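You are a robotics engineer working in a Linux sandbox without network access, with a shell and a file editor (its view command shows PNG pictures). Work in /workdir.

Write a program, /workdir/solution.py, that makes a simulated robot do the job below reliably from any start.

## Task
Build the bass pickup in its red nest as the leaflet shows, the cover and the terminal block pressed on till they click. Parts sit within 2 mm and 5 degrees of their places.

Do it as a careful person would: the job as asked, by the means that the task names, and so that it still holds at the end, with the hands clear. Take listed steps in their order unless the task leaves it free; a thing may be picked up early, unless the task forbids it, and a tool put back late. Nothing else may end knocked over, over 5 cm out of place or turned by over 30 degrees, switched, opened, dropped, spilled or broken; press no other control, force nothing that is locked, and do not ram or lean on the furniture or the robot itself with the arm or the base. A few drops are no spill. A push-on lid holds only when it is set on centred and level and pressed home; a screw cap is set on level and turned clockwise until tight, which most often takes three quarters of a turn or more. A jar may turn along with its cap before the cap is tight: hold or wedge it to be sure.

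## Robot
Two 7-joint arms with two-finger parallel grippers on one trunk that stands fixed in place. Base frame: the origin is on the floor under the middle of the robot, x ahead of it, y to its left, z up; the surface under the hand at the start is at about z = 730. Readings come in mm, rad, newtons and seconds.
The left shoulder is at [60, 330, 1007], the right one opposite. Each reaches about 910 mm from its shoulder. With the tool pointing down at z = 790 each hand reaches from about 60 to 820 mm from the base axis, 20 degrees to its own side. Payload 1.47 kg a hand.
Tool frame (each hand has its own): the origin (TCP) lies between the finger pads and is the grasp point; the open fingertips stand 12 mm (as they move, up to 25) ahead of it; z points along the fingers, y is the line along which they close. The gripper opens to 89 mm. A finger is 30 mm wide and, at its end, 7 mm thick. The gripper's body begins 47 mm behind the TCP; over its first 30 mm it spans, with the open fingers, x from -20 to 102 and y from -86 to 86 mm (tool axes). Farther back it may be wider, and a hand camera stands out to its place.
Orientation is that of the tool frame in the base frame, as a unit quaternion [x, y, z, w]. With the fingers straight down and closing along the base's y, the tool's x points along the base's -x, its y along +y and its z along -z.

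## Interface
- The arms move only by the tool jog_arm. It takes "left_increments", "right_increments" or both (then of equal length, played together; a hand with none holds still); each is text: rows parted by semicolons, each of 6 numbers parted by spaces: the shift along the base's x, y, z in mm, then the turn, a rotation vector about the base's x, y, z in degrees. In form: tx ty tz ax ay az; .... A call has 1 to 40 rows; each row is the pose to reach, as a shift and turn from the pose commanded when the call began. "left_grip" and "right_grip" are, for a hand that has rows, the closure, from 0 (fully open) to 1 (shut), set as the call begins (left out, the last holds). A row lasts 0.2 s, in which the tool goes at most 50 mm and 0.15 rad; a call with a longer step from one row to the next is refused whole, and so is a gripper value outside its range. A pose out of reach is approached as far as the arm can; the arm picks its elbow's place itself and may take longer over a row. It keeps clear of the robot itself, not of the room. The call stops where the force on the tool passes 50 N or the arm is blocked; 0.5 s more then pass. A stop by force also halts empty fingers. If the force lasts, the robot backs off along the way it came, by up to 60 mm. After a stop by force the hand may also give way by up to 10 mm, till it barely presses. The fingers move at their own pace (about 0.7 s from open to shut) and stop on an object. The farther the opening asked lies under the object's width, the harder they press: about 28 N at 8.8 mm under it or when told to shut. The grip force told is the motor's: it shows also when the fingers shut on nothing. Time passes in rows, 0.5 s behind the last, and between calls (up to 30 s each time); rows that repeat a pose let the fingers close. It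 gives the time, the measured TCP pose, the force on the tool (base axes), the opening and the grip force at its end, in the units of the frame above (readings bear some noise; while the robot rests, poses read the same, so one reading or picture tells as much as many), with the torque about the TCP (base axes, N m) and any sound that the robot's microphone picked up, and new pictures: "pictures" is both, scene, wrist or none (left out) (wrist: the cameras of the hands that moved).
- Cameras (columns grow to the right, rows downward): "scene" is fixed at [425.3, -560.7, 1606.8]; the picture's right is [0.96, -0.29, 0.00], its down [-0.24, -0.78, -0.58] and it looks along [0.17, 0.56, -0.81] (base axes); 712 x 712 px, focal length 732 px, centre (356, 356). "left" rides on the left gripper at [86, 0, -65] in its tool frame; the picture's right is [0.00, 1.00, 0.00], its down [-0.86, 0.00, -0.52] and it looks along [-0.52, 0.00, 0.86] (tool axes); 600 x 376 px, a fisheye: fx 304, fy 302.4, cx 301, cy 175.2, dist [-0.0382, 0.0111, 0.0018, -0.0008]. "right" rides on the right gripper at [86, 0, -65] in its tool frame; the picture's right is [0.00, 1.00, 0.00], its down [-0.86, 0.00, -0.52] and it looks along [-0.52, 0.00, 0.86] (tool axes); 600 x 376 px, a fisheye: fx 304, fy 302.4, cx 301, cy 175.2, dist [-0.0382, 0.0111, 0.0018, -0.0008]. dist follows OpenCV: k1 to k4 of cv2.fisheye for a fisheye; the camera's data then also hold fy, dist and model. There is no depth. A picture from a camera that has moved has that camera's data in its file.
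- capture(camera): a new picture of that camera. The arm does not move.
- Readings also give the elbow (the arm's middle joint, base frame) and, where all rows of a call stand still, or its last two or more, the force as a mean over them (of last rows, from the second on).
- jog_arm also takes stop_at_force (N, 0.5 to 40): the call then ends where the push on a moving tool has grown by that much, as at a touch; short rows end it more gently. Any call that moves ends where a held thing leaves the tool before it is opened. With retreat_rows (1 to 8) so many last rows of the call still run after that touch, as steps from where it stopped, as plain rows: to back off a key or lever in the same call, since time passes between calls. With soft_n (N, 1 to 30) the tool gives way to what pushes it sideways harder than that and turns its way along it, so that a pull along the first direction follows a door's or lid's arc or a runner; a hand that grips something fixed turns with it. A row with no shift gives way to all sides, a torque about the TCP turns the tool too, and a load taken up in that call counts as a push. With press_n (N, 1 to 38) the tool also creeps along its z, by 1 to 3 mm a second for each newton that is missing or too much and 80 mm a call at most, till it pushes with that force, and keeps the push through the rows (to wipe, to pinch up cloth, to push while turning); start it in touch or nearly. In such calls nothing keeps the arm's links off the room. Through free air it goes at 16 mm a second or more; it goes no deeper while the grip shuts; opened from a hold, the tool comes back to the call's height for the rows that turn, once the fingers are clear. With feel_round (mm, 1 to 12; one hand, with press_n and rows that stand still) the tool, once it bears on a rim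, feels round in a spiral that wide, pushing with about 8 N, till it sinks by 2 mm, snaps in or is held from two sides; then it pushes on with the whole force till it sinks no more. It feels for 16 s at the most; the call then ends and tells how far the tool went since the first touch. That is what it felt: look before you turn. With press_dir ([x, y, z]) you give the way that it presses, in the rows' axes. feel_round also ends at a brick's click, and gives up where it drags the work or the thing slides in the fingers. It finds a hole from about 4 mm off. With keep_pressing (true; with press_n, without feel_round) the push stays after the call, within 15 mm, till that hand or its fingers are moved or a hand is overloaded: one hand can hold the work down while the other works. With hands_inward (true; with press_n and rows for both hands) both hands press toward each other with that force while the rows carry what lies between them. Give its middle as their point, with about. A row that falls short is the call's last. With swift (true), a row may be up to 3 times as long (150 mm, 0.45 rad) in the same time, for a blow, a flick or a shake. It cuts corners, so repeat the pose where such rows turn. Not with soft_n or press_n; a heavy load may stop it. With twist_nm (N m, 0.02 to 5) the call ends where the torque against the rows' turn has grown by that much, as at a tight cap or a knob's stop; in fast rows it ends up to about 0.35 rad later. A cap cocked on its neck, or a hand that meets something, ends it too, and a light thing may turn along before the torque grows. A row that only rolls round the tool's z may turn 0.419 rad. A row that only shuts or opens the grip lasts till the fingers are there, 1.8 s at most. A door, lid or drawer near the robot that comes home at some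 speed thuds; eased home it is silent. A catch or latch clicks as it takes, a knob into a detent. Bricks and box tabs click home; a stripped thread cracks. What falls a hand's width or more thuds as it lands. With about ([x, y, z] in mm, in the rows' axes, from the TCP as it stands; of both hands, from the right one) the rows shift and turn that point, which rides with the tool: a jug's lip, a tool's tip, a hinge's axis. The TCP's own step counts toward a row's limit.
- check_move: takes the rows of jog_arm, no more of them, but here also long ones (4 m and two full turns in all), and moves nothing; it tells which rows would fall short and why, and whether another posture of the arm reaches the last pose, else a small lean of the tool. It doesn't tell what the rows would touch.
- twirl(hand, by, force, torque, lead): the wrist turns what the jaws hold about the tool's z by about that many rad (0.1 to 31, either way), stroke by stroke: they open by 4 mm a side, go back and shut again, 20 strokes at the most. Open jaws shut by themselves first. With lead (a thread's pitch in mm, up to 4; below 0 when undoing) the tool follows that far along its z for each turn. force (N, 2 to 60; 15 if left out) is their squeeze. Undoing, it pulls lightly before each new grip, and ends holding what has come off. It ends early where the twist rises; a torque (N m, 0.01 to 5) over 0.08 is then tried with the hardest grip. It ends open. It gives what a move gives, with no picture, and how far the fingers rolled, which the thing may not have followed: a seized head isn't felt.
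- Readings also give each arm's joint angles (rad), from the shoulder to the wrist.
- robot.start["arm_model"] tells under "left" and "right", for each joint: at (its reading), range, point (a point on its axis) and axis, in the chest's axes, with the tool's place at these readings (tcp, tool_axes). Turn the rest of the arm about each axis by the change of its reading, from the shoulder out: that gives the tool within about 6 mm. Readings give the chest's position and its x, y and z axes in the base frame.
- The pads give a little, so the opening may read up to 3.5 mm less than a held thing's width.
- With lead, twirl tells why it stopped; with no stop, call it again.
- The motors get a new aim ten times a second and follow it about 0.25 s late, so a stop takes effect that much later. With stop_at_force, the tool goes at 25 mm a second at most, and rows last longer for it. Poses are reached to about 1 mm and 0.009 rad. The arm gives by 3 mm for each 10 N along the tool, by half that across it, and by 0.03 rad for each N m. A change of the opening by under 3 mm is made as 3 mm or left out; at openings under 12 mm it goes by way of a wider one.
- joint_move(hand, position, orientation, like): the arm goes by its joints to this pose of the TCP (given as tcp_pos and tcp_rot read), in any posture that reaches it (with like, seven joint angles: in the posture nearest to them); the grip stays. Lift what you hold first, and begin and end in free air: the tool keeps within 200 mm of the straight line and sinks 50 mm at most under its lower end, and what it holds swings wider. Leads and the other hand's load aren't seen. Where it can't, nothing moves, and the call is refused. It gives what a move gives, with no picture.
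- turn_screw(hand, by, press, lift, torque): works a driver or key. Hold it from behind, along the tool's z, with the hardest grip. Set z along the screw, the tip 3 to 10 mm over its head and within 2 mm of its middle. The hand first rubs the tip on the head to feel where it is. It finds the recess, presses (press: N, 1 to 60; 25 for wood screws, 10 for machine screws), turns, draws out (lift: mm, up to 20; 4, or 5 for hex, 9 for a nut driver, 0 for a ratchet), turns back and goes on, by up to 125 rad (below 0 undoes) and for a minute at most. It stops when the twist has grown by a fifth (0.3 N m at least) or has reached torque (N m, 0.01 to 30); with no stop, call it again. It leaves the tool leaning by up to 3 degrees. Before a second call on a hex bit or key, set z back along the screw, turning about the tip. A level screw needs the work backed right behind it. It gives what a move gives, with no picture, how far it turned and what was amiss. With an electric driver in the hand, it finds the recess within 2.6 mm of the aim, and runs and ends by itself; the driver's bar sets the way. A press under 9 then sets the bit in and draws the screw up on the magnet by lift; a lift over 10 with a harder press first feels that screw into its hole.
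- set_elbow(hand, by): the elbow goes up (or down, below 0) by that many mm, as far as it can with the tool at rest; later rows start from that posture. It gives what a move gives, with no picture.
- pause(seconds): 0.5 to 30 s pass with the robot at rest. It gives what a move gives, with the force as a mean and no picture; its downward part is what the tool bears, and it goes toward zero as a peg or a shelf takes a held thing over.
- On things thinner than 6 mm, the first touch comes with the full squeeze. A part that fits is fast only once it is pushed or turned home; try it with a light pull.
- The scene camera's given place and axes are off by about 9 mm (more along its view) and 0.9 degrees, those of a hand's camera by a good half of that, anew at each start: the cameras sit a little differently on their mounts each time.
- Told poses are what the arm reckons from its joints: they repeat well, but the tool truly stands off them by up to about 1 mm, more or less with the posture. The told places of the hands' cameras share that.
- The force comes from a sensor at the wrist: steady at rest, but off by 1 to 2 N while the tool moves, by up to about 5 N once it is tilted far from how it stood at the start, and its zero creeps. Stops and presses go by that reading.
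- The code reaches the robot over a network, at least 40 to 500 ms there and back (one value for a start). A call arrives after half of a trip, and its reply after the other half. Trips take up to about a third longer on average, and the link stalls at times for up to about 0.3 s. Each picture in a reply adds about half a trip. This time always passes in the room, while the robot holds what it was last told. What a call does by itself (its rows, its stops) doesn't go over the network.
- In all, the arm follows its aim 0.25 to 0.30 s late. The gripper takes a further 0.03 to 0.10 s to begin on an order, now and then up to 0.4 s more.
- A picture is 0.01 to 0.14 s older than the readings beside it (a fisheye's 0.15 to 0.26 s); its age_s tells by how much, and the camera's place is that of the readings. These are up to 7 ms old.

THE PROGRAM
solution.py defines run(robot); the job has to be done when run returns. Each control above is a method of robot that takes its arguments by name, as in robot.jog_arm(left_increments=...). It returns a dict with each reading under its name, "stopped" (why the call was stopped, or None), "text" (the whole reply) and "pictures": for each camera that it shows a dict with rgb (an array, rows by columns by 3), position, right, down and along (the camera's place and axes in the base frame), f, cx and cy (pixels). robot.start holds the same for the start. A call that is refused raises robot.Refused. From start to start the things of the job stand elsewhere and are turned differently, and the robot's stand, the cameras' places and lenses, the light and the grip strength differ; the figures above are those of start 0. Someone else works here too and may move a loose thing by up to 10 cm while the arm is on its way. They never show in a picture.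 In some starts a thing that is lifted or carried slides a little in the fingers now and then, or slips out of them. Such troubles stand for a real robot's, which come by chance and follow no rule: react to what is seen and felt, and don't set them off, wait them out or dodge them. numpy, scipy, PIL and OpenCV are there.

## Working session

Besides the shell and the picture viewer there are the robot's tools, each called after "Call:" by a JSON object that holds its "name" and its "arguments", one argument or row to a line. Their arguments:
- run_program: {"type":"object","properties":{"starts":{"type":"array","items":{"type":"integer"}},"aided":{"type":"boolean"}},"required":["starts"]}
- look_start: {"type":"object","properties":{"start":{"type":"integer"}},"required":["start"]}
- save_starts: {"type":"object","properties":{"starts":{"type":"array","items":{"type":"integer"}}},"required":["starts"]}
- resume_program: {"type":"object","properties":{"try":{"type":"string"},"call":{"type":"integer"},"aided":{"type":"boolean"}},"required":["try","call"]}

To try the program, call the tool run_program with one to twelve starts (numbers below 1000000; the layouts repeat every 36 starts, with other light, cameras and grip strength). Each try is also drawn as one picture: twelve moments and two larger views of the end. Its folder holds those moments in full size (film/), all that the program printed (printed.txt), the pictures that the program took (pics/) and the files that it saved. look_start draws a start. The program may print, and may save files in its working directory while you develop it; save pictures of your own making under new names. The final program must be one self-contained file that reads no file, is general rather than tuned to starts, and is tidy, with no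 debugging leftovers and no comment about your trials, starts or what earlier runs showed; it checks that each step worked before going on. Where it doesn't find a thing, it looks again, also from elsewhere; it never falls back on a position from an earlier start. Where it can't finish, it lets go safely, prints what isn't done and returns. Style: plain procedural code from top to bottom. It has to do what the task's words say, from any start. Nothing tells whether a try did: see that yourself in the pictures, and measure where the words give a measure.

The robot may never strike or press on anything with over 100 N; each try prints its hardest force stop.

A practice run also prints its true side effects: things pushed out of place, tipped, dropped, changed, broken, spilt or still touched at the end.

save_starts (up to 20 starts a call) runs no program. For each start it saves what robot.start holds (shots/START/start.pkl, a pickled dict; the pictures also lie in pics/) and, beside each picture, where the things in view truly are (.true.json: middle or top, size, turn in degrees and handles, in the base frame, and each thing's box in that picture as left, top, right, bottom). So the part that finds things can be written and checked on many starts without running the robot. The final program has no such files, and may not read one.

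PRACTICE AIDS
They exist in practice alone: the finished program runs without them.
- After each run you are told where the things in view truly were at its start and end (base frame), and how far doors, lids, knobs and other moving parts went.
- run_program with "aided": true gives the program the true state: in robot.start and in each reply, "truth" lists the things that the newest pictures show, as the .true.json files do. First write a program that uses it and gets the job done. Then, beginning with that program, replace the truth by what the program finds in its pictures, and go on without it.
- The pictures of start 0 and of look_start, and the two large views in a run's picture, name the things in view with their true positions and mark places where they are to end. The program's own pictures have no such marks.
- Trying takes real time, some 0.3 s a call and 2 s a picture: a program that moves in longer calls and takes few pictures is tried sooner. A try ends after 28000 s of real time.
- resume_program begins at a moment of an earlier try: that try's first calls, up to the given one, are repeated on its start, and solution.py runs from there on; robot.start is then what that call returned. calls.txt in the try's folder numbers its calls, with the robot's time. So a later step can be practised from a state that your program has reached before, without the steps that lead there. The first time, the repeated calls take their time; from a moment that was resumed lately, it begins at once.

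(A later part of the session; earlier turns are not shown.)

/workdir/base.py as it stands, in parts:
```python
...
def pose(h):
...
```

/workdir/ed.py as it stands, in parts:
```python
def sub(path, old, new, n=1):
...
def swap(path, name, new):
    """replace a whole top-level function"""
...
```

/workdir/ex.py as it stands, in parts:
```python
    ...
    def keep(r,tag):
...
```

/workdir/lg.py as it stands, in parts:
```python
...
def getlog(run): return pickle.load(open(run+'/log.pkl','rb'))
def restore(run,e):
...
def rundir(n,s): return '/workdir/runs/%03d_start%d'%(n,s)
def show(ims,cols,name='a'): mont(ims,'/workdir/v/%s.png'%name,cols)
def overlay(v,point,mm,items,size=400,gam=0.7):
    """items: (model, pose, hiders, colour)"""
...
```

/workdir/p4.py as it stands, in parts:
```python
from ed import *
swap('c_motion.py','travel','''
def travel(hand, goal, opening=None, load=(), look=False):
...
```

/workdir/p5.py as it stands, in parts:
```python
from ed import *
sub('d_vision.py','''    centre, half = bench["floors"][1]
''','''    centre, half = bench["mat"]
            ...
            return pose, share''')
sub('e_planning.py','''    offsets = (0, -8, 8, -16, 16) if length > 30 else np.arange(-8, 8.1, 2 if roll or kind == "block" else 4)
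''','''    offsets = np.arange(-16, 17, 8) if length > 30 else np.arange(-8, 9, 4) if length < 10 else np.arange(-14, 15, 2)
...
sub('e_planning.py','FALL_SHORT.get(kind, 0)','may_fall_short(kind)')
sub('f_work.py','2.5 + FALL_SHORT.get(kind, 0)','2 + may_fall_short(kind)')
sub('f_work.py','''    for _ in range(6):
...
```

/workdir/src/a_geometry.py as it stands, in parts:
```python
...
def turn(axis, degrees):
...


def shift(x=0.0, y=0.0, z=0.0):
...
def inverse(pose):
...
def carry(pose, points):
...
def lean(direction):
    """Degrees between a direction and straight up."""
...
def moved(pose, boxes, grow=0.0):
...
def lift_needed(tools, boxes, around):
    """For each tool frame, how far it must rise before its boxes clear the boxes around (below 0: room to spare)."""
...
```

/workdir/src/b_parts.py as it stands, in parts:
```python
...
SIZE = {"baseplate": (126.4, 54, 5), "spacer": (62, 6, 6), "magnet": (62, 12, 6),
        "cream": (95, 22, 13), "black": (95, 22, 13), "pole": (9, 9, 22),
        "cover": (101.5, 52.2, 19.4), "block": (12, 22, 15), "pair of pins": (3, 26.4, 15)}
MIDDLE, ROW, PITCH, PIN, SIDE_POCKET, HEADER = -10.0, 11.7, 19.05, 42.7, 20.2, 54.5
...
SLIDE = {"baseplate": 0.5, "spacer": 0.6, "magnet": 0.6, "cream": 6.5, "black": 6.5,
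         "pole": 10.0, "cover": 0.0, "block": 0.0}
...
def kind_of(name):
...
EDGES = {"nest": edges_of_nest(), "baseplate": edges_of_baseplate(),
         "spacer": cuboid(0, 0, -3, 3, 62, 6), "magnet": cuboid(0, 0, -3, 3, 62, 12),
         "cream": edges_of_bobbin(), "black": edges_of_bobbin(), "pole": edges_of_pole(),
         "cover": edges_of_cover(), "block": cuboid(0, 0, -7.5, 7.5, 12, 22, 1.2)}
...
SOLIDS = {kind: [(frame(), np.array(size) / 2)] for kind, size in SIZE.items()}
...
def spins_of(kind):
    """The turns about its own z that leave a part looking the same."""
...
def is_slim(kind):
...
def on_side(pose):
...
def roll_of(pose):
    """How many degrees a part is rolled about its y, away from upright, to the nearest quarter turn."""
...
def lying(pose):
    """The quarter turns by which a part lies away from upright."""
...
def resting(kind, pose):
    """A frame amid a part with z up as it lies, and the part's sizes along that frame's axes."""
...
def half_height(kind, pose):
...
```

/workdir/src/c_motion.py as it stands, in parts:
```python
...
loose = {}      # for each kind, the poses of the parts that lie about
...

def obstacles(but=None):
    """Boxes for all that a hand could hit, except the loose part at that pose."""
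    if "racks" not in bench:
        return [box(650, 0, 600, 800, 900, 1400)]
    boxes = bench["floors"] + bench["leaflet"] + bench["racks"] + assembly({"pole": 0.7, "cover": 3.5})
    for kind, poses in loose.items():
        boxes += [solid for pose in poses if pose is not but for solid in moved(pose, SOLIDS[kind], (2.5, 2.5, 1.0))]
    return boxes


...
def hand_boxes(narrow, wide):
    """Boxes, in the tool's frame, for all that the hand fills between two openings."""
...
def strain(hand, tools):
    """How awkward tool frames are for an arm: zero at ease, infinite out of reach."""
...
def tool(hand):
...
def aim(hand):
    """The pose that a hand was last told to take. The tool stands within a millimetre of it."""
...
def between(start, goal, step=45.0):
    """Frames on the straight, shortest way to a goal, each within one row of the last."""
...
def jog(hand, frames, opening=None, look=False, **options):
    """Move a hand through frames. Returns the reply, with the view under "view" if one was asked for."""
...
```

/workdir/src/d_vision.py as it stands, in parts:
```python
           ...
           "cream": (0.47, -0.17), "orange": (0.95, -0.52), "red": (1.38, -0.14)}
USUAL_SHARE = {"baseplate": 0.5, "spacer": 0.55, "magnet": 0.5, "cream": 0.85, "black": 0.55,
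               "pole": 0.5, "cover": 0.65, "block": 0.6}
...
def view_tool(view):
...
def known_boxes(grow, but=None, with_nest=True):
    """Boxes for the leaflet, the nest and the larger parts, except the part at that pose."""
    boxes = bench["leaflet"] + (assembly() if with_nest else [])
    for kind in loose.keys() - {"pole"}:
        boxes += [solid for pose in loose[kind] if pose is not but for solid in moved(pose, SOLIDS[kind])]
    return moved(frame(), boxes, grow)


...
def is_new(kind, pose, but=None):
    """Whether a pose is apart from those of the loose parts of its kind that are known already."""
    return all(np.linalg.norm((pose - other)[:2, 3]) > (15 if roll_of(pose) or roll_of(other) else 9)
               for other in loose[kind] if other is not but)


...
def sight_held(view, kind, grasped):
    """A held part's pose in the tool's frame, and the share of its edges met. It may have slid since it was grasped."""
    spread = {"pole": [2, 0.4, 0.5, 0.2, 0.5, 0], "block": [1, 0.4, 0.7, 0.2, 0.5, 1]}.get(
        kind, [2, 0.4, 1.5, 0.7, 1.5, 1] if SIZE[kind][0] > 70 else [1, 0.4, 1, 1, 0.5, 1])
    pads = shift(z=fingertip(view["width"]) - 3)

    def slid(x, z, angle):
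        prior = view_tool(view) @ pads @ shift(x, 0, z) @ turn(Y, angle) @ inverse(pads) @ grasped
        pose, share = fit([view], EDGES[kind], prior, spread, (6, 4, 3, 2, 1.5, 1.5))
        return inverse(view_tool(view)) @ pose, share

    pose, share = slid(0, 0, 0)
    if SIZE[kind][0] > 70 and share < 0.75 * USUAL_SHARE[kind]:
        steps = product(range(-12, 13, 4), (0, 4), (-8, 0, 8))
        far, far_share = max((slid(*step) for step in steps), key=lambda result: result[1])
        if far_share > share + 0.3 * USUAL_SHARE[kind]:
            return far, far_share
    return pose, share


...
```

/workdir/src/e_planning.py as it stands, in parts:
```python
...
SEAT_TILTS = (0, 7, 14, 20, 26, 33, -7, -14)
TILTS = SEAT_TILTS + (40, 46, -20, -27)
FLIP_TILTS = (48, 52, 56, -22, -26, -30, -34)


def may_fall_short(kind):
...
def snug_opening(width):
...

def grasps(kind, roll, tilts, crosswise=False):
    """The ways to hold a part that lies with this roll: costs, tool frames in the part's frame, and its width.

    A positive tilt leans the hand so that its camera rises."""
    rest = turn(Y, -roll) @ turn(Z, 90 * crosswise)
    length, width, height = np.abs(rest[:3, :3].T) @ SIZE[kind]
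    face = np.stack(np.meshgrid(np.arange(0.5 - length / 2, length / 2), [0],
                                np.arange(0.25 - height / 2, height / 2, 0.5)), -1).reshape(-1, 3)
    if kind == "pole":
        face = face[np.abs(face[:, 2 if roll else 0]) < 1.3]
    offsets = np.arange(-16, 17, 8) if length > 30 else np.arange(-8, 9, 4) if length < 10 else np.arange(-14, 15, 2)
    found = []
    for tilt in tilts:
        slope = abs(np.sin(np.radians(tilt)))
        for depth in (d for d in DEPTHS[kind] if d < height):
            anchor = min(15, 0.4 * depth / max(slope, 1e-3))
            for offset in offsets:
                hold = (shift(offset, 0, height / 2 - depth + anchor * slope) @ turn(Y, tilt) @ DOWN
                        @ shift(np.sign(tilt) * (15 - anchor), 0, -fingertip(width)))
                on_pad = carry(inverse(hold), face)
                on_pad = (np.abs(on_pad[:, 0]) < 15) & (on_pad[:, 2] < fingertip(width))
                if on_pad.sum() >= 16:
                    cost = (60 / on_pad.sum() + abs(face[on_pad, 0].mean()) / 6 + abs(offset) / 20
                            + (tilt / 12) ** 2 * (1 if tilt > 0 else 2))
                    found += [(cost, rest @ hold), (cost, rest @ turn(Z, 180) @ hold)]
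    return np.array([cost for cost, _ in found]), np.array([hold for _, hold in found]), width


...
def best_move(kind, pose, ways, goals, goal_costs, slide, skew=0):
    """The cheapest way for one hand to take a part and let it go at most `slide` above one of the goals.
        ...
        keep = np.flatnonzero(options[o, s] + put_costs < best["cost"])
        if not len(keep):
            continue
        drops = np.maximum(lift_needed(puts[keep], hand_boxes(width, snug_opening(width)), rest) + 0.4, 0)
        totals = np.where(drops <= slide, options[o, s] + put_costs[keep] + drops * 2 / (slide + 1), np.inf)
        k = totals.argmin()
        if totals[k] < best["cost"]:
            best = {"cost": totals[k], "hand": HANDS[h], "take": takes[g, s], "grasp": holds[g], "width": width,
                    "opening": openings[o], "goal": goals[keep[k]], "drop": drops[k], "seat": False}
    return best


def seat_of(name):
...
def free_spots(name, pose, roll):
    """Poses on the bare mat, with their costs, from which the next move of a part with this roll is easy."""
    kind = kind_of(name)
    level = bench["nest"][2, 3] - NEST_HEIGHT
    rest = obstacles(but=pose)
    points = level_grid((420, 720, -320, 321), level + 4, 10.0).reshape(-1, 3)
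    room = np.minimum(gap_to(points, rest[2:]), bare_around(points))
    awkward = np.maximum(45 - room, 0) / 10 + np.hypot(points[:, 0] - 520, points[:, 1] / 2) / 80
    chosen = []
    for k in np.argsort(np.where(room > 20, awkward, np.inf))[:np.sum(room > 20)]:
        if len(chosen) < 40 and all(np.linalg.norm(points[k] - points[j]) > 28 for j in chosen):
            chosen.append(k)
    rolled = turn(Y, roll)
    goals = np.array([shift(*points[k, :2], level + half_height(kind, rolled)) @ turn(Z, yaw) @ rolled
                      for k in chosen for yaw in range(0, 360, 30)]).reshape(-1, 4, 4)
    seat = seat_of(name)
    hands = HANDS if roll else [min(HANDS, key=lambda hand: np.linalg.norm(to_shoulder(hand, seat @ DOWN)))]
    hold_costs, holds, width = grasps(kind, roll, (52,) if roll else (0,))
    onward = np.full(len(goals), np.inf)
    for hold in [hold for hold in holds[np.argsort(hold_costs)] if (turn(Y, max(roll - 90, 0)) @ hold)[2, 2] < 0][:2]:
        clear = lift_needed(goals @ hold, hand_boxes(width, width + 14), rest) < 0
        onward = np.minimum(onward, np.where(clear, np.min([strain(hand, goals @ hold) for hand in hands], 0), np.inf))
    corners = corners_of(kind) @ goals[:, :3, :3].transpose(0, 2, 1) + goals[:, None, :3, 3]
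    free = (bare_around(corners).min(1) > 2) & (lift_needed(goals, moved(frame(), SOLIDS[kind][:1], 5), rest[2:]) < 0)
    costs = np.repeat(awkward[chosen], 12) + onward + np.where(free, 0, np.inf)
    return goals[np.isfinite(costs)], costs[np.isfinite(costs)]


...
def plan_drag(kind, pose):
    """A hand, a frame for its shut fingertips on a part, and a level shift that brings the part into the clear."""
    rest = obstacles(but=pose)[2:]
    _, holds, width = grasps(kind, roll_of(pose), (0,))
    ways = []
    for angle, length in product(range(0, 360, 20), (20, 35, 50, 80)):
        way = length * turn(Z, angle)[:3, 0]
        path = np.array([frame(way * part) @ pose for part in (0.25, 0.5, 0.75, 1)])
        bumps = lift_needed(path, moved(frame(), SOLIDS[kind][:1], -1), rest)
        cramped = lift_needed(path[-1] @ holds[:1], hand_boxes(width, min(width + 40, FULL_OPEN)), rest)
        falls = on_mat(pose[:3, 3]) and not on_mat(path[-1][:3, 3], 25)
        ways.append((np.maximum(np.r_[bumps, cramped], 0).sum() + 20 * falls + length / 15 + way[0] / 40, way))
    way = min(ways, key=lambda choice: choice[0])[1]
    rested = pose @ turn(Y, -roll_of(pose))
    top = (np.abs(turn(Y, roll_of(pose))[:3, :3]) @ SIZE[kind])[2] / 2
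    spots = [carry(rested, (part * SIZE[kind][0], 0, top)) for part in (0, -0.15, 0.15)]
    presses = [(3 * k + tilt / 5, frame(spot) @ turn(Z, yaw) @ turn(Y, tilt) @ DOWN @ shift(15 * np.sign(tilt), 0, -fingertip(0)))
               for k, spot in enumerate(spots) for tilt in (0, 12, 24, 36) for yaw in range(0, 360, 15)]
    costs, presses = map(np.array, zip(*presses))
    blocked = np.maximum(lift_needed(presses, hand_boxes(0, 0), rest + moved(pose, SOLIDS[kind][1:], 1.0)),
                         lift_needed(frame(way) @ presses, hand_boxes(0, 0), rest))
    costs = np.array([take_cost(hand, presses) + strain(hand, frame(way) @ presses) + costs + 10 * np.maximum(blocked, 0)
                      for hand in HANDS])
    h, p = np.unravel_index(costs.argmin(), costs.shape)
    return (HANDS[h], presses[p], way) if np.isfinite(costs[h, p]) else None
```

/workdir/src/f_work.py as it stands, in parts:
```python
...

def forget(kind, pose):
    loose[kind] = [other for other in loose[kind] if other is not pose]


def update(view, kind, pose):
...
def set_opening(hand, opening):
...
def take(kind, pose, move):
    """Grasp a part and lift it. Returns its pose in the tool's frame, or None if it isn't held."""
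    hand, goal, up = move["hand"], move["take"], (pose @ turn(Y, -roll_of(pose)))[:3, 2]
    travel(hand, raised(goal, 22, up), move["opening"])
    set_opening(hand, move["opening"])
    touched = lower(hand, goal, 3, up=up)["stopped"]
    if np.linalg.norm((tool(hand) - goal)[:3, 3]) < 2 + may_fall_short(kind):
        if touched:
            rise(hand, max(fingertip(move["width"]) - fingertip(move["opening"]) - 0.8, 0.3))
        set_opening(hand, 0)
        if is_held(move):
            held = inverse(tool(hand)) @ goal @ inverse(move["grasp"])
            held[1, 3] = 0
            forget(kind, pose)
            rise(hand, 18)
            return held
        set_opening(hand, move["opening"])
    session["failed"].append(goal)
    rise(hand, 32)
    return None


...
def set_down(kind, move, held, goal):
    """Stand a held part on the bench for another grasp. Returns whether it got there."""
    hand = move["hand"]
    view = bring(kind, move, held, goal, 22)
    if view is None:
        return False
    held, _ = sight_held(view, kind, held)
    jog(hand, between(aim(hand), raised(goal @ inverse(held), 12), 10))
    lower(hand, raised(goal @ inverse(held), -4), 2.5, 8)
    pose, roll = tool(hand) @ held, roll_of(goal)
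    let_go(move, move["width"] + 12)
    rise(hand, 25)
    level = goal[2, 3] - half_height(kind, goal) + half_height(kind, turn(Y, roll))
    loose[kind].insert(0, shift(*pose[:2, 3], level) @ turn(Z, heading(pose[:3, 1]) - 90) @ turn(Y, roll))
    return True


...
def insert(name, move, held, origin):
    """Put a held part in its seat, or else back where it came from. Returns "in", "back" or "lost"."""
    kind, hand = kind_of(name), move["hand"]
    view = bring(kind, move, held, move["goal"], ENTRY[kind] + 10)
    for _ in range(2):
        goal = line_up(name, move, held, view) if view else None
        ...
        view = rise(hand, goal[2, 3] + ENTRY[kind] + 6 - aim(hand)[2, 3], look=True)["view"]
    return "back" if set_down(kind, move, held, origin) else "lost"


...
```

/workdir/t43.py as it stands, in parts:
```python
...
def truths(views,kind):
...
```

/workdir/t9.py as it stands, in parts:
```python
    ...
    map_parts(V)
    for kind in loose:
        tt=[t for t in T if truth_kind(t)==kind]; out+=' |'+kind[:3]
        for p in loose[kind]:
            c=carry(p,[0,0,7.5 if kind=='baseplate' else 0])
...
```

```bash
cd /workdir && python3 - <<'EOF'
from ed import *
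E='e_planning.py'
sub(E,'''def grasps(kind, roll, tilts, crosswise=False):
    """The ways to hold a part that lies with this roll: costs, tool frames in the part's frame, and its width.
''','''def grasps(kind, pose, tilts, crosswise=False):
    """The ways to hold a part that lies as in this pose: costs, tool frames in the part's frame, and its width.
''')
sub(E,'rest = turn(Y, -roll) @ turn(Z, 90 * crosswise)','rest = inverse(lying(pose)) @ turn(Z, 90 * crosswise)')
sub(E,'face[:, 2 if roll else 0]','face[:, 2 if roll_of(pose) else 0]')
sub(E,'''"opening": openings[o], "goal": goals[keep[k]], "drop": drops[k], "seat": False}''',
 '''"up": resting(kind, pose)[0][:3, 2], "opening": openings[o], "goal": goals[keep[k]], "drop": drops[k],
                    "seat": False}''')
sub(E,'grasps(kind, roll, (52,) if roll else (0,))','grasps(kind, rolled, (52,) if roll else (0,))')
swap(E,'plan','''
def plan_from(name, pose):
    """The next move for a part: to its seat if a hand can do that well, else to a better pose on the mat."""
    kind, roll = kind_of(name), roll_of(pose)
    if on_side(pose):
        goals, costs = free_spots(name, pose, 0)
        banked = goals @ turn(X, TOPPLING * np.sign(pose[2, 1]))
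        banked[:, 2, 3] += [half_height(kind, goal) - SIZE[kind][2] / 2 for goal in banked]
        onward = best_move(kind, pose, grasps(kind, pose, SEAT_TILTS), banked, costs, 2.0)
        return onward if np.isfinite(onward["cost"]) else None
    if roll:
        goals, costs = free_spots(name, pose, roll - 90)
        short = goals @ turn(Y, 12 if kind == "block" else 7)
        short[:, 2, 3] += 1.0
        onward = best_move(kind, pose, grasps(kind, pose, FLIP_TILTS), np.concatenate([goals, short]),
                           np.r_[costs, costs + 2], 3.0 if kind == "block" else 1.5)
        if np.isfinite(onward["cost"]):
            return onward
    else:
        seats = seat_of(name) @ spins_of(kind)
        onward = best_move(kind, pose, grasps(kind, pose, SEAT_TILTS), seats, np.zeros(len(seats)), SLIDE[kind])
        onward["seat"] = True
        if onward["cost"] < 10:
            return onward
    usual, (goals, costs) = grasps(kind, pose, TILTS), free_spots(name, pose, roll)
    moves = [best_move(kind, pose, usual, goals, costs + 3, 1.0), onward]
    if min(move["cost"] for move in moves) > 15:
        if kind in ("block", "spacer", "magnet"):
            moves.append(best_move(kind, pose, grasps(kind, pose, TILTS, True), goals, costs + 3, 1.0))
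        if kind == "baseplate":
            hold_costs, holds, width = grasps("pair of pins", pose, TILTS)
            moves += [best_move(kind, pose, (hold_costs, shift(MIDDLE + end, 0, 10) @ holds, width), goals, costs + 3, 1.0)
                      for end in (PIN, -PIN)]
        if is_slim(kind):
            moves += [best_move(kind, pose, usual, goals, costs + 3, 1.0, skew) for skew in (-15, 15, -30, 30, -45, 45)]
    move = min(moves, key=lambda move: move["cost"])
    return move if np.isfinite(move["cost"]) else None


def plan(name, pose):
    """The next move for a part, or None. The jaws can square a slim part that is tipped about its length."""
    kind = kind_of(name)
    rest, _ = resting(kind, pose)
    bank = np.degrees(np.arctan2(rest[2, 1], rest[2, 2]))
    ways = [pose] if not is_slim(kind) or (kind != "spacer" and abs(bank) > 15) else []
    ways += [pose @ turn(X, -bank)] if is_slim(kind) else []
    return next(filter(None, (plan_from(name, way) for way in ways)), None)


def plan_aside(name, move, held, origin):
    """A pose on the mat at which a hand can let go of the part that it holds; at worst, the one that it came from."""
    goals, costs = free_spots(name, None, 0)
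    goals, costs = np.concatenate([goals, [origin]]), np.r_[costs, 30]
    puts = goals @ inverse(held)
    drops = lift_needed(puts, hand_boxes(move["width"], move["width"] + 12), obstacles())
    return goals[np.argmin(costs + np.minimum(strain(move["hand"], puts), 99) + 10 * np.maximum(drops, 0))]
''')
sub(E,'''FLIP_TILTS = (48, 52, 56, -22, -26, -30, -34)
''','''FLIP_TILTS = (48, 52, 56, -22, -26, -30, -34)
TOPPLING = 52    # tipped about its length by this much, a slim part falls onto its face when it is let go
''')
sub(E,'grasps(kind, roll_of(pose), (0,))','grasps(kind, pose, (0,))')
sub(E,'''    rested = pose @ turn(Y, -roll_of(pose))
    top = (np.abs(turn(Y, roll_of(pose))[:3, :3]) @ SIZE[kind])[2] / 2
    spots = [carry(rested, (part * SIZE[kind][0], 0, top)) for part in (0, -0.15, 0.15)]
''','''    rested, sizes = resting(kind, pose)
    spots = [carry(rested, sizes * (part, 0, 0.5)) for part in (0, -0.15, 0.15)]
''')
C='c_motion.py'
sub(C,'''def obstacles(but=None):
    """Boxes for all that a hand could hit, except the loose part at that pose."""''','''def others(kind, but):
    """The poses of the loose parts of a kind, except for one that lies at that pose."""
    return [pose for pose in loose[kind] if but is None or not np.allclose(pose[:3, 3], but[:3, 3])]


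def obstacles(but=None):
    """Boxes for all that a hand could hit, except the loose part at that pose."""''')
sub(C,'''    for kind, poses in loose.items():
        boxes += [solid for pose in poses if pose is not but for solid in moved(pose, SOLIDS[kind], (2.5, 2.5, 1.0))]
''','''    for kind in loose:
        boxes += [solid for pose in others(kind, but) for solid in moved(pose, SOLIDS[kind], (2.5, 2.5, 1.0))]
''')
D='d_vision.py'
sub(D,'for pose in loose[kind] if pose is not but for solid','for pose in others(kind, but) for solid')
sub(D,'for other in loose[kind] if other is not but)','for other in others(kind, but))')
F='f_work.py'
swap(F,'forget','''
def forget(kind, pose):
    loose[kind] = others(kind, pose)
''')
sub(F,'hand, goal, up = move["hand"], move["take"], (pose @ turn(Y, -roll_of(pose)))[:3, 2]','hand, goal, up = move["hand"], move["take"], move["up"]')
sub(F,'''    pose, roll = tool(hand) @ held, roll_of(goal)
    let_go''','''    pose, roll = tool(hand) @ held, roll_of(goal)
    if abs(goal[2, 1]) > 0.6:
        set_opening(hand, snug_opening(move["width"]))
        jog(hand, between(aim(hand), aim(hand) @ shift(z=-20), 4))
    let_go''')
sub(F,'''"""Put a held part in its seat, or else back where it came from. Returns "in", "back" or "lost"."""''','''"""Put a held part in its seat, or else back on the mat. Returns "in", "back" or "lost"."""''')
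sub(F,'return "back" if set_down(kind, move, held, origin) else "lost"','return "back" if set_down(kind, move, held, plan_aside(name, move, held, origin)) else "lost"')
EOF
cat t26.py | head -30; for k in spacer magnet; do echo $k; grep -h "sight_held $k" runs/01[3567]*/log.txt | awk '{print $NF}' | sort -n | awk '{a[NR]=$1} END{for(i=1;i<=8;i++)printf "%s ",a[i]; print "...",a[int(NR/4)],a[int(NR/2)],a[NR],NR}'; done; grep -H "sight_held \(spacer\|magnet\)" runs/018*/log.txt | sed -e 's/runs.018_start//; s/.log.txt//; s/  */ /g' | cut -d' ' -f1,5-
```

```text
exec(open('/workdir/t22.py').read().split("if __name__=='__main__':\n    K=")[0])
O=ev('new',sight_held,list(SIZE))
for k,(Q,E,P,S) in O.items():
    for r,e,p,s in zip(Q,E,P,S):
        if np.abs(e).max()>2 or np.abs(p).max()>2.5: print(r['run'][-3:],k,r['id'],e,p,'%.2f'%s,r['t']['tilt'],'prior',r['W'][:3,:3].T@(r['prior']-r['true']))
spacer
0.41 0.44 0.49 0.50 0.50 0.50 0.50 0.51 ... 0.57 0.62 0.77 146
magnet
0.45 0.49 0.49 0.51 0.51 0.53 0.54 0.54 ... 0.51 0.58 0.65 23
216: spacer #62 [ 0.24 0.03 0.03 -0.05 -0.03 0.01] 0.54
216: spacer #109 [-0.04 -0.04 0.05 -0. -0.02 -0. ] 0.55
216: spacer #110 [-0.04 -0.05 0.05 -0. -0.02 -0.01] 0.53
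216: spacer #115 [ 0.1 -0.04 0.1 0.03 0. 0.05] 0.50
216: spacer #116 [ 0.16 -0.05 0.19 0. 0.01 0.14] 0.59
216: spacer #145 [ 0.22 -0.07 0.05 0.01 0.01 0.22] 0.17
216: spacer #146 [-0.73 -0.09 -0.27 0.01 -0.03 0.27] 0.21
216: magnet #173 [-0.46 0.01 0.59 0.05 -0.1 0.06] 0.62
216: magnet #174 [-0.42 0.03 0.56 0.03 -0.09 0.01] 0.60
217: spacer #61 [-0.01 0.08 0.05 -0.01 0.01 -0.25] 0.16
217: spacer #62 [-0.73 -0.27 -0.49 0.11 -0.05 0.68] 0.40
217: spacer #63 [ 0.09 -0.25 -0.05 0.05 -0. 0.77] 0.21
217: spacer #68 [ 0. -0.04 0.02 0.04 0. 0.13] 0.28
217: spacer #69 [-0.01 -0.08 -0.08 0.05 -0.01 0.15] 0.29
217: spacer #70 [-0.13 0.04 -0.07 0.03 -0.01 -0.22] 0.32
217: spacer #96 [ 0.42 0.06 0.33 0.05 0.05 -0.28] 0.49
217: spacer #97 [ 0.48 0.04 0.41 0.05 0.05 -0.18] 0.54
219: spacer #75 [ 1.12 -0.19 0.77 0.07 0.12 0.56] 0.40
219: spacer #76 [-0.37 -0.18 -0.28 0.08 -0.03 0.39] 0.41
219: spacer #77 [ 1.13 -0.17 0.75 0.09 0.12 0.42] 0.42
219: spacer #105 [ 0.03 0.26 0.05 -0.07 0. -0.64] 0.23
219: spacer #106 [-1.1 0.12 -0.71 0.02 -0.08 -0.46] 0.32
222: spacer #73 [ 0.04 -0.01 0.11 -0. 0. 0.02] 0.55
222: spacer #74 [ 0.06 -0. 0.09 -0.01 -0.01 0. ] 0.57
222: spacer #119 [ 0.31 0.01 0.11 0.02 0.03 -0.17] 0.51
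222: spacer #120 [ 0.34 0.07 0.13 0. 0.02 -0.29] 0.50
222: spacer #125 [ 0.25 -0.16 0.12 0.07 0.06 0.33] 0.62
222: spacer #126 [ 0.39 0.09 0.1 0.02 -0. -0.29] 0.71
222: spacer #132 [ 0.08 -0.18 -0.08 0.11 -0.03 0.36] 0.54
222: spacer #144 [-0.01 -0.12 -0.18 0.07 -0.05 0.28] 0.64
222: spacer #145 [-0. -0.11 -0.16 0.05 -0.05 0.29] 0.63
222: spacer #150 [ 0.26 -0.18 0.07 0.06 0.01 0.47] 0.56
222: spacer #151 [-0.32 0.03 -0.21 -0.01 -0.01 -0.16] 0.48
222: spacer #157 [ 0.1 -0.16 -0.02 0.02 -0.01 0.5 ] 0.50
```

```bash
cd /workdir && python3 - <<'EOF'
from ed import *
D='d_vision.py'
sub(D,'''    if SIZE[kind][0] > 70 and share < 0.75 * USUAL_SHARE[kind]:
        steps = product(range(-12, 13, 4), (0, 4), (-8, 0, 8))
''','''    if SIZE[kind][0] > 30 and share < 0.8 * USUAL_SHARE[kind]:
        steps = product(range(-12, 13, 3), (-2, 0, 2), range(-12, 13, 4))
''')
sub(D,'"spacer": 0.55, "magnet": 0.5,','"spacer": 0.55, "magnet": 0.55,')
EOF
cat > t45.py <<'EOF'
exec(open('/workdir/t43.py').read().split("if __name__")[0])
ims=[]
for s,ids in ((216,(145,)),(217,(61,68)),(219,(75,105)),(222,(119,132,150))):
    run=rundir(18,s)
    for e in getlog(run):
        if e['fn']=='sight_held' and e['state'][4][0]['id'] in ids:
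            v,k,g=restore(run,e); t0=time.time(); H,sh=sight_held(v,k,g); P=view_tool(v)@H
            t=min(truths([v],k),key=lambda t:np.linalg.norm(P[:3,3]-t['centre']))
            print(s,v['id'],'old',((view_tool(v)@e['result'][0])[:3,3]-t['centre']).round(1),'new',(P[:3,3]-t['centre']).round(1),'%.2f lean %.0f/%d'%(sh,lean(P[:3,2]),t['tilt']),'%.1fs'%(time.time()-t0))
            ims.append(overlay(v,P[:3,3],45,[(EDGES[k],P,[],(0,255,255))],400))
show(ims,4)
EOF
python3 t45.py
```

```text
216 145 old [ -0.4  -2.2 -11. ] new [ -0.5   5.6 -12.8] 0.52 lean 12/21 1.6s
217 61 old [ -0.1 -10.2   3.1] new [ 0.1 -1.7  5.1] 0.78 lean 8/90 1.6s
217 68 old [ -0.7 -11.5  -0.6] new [-0.8  2.  -0.1] 0.78 lean 8/89 1.6s
219 75 old [  0.2  13.3 -10.9] new [  0.2  13.3 -10.9] 0.40 lean 0/22 1.6s
219 105 old [ -0.6  -1.8 -11.8] new [-0.2  7.  -9.1] 0.47 lean 12/22 1.6s
222 119 old [-0.1  0.8 -1.9] new [-0.1  0.8 -1.9] 0.51 lean 0/1 0.0s
222 132 old [ 0.6  0.4 -1.5] new [ 0.6  0.4 -1.5] 0.54 lean 0/1 0.0s
222 150 old [ 0.1  0.6 -1.4] new [ 0.1  0.6 -1.4] 0.56 lean 0/2 0.0s
```

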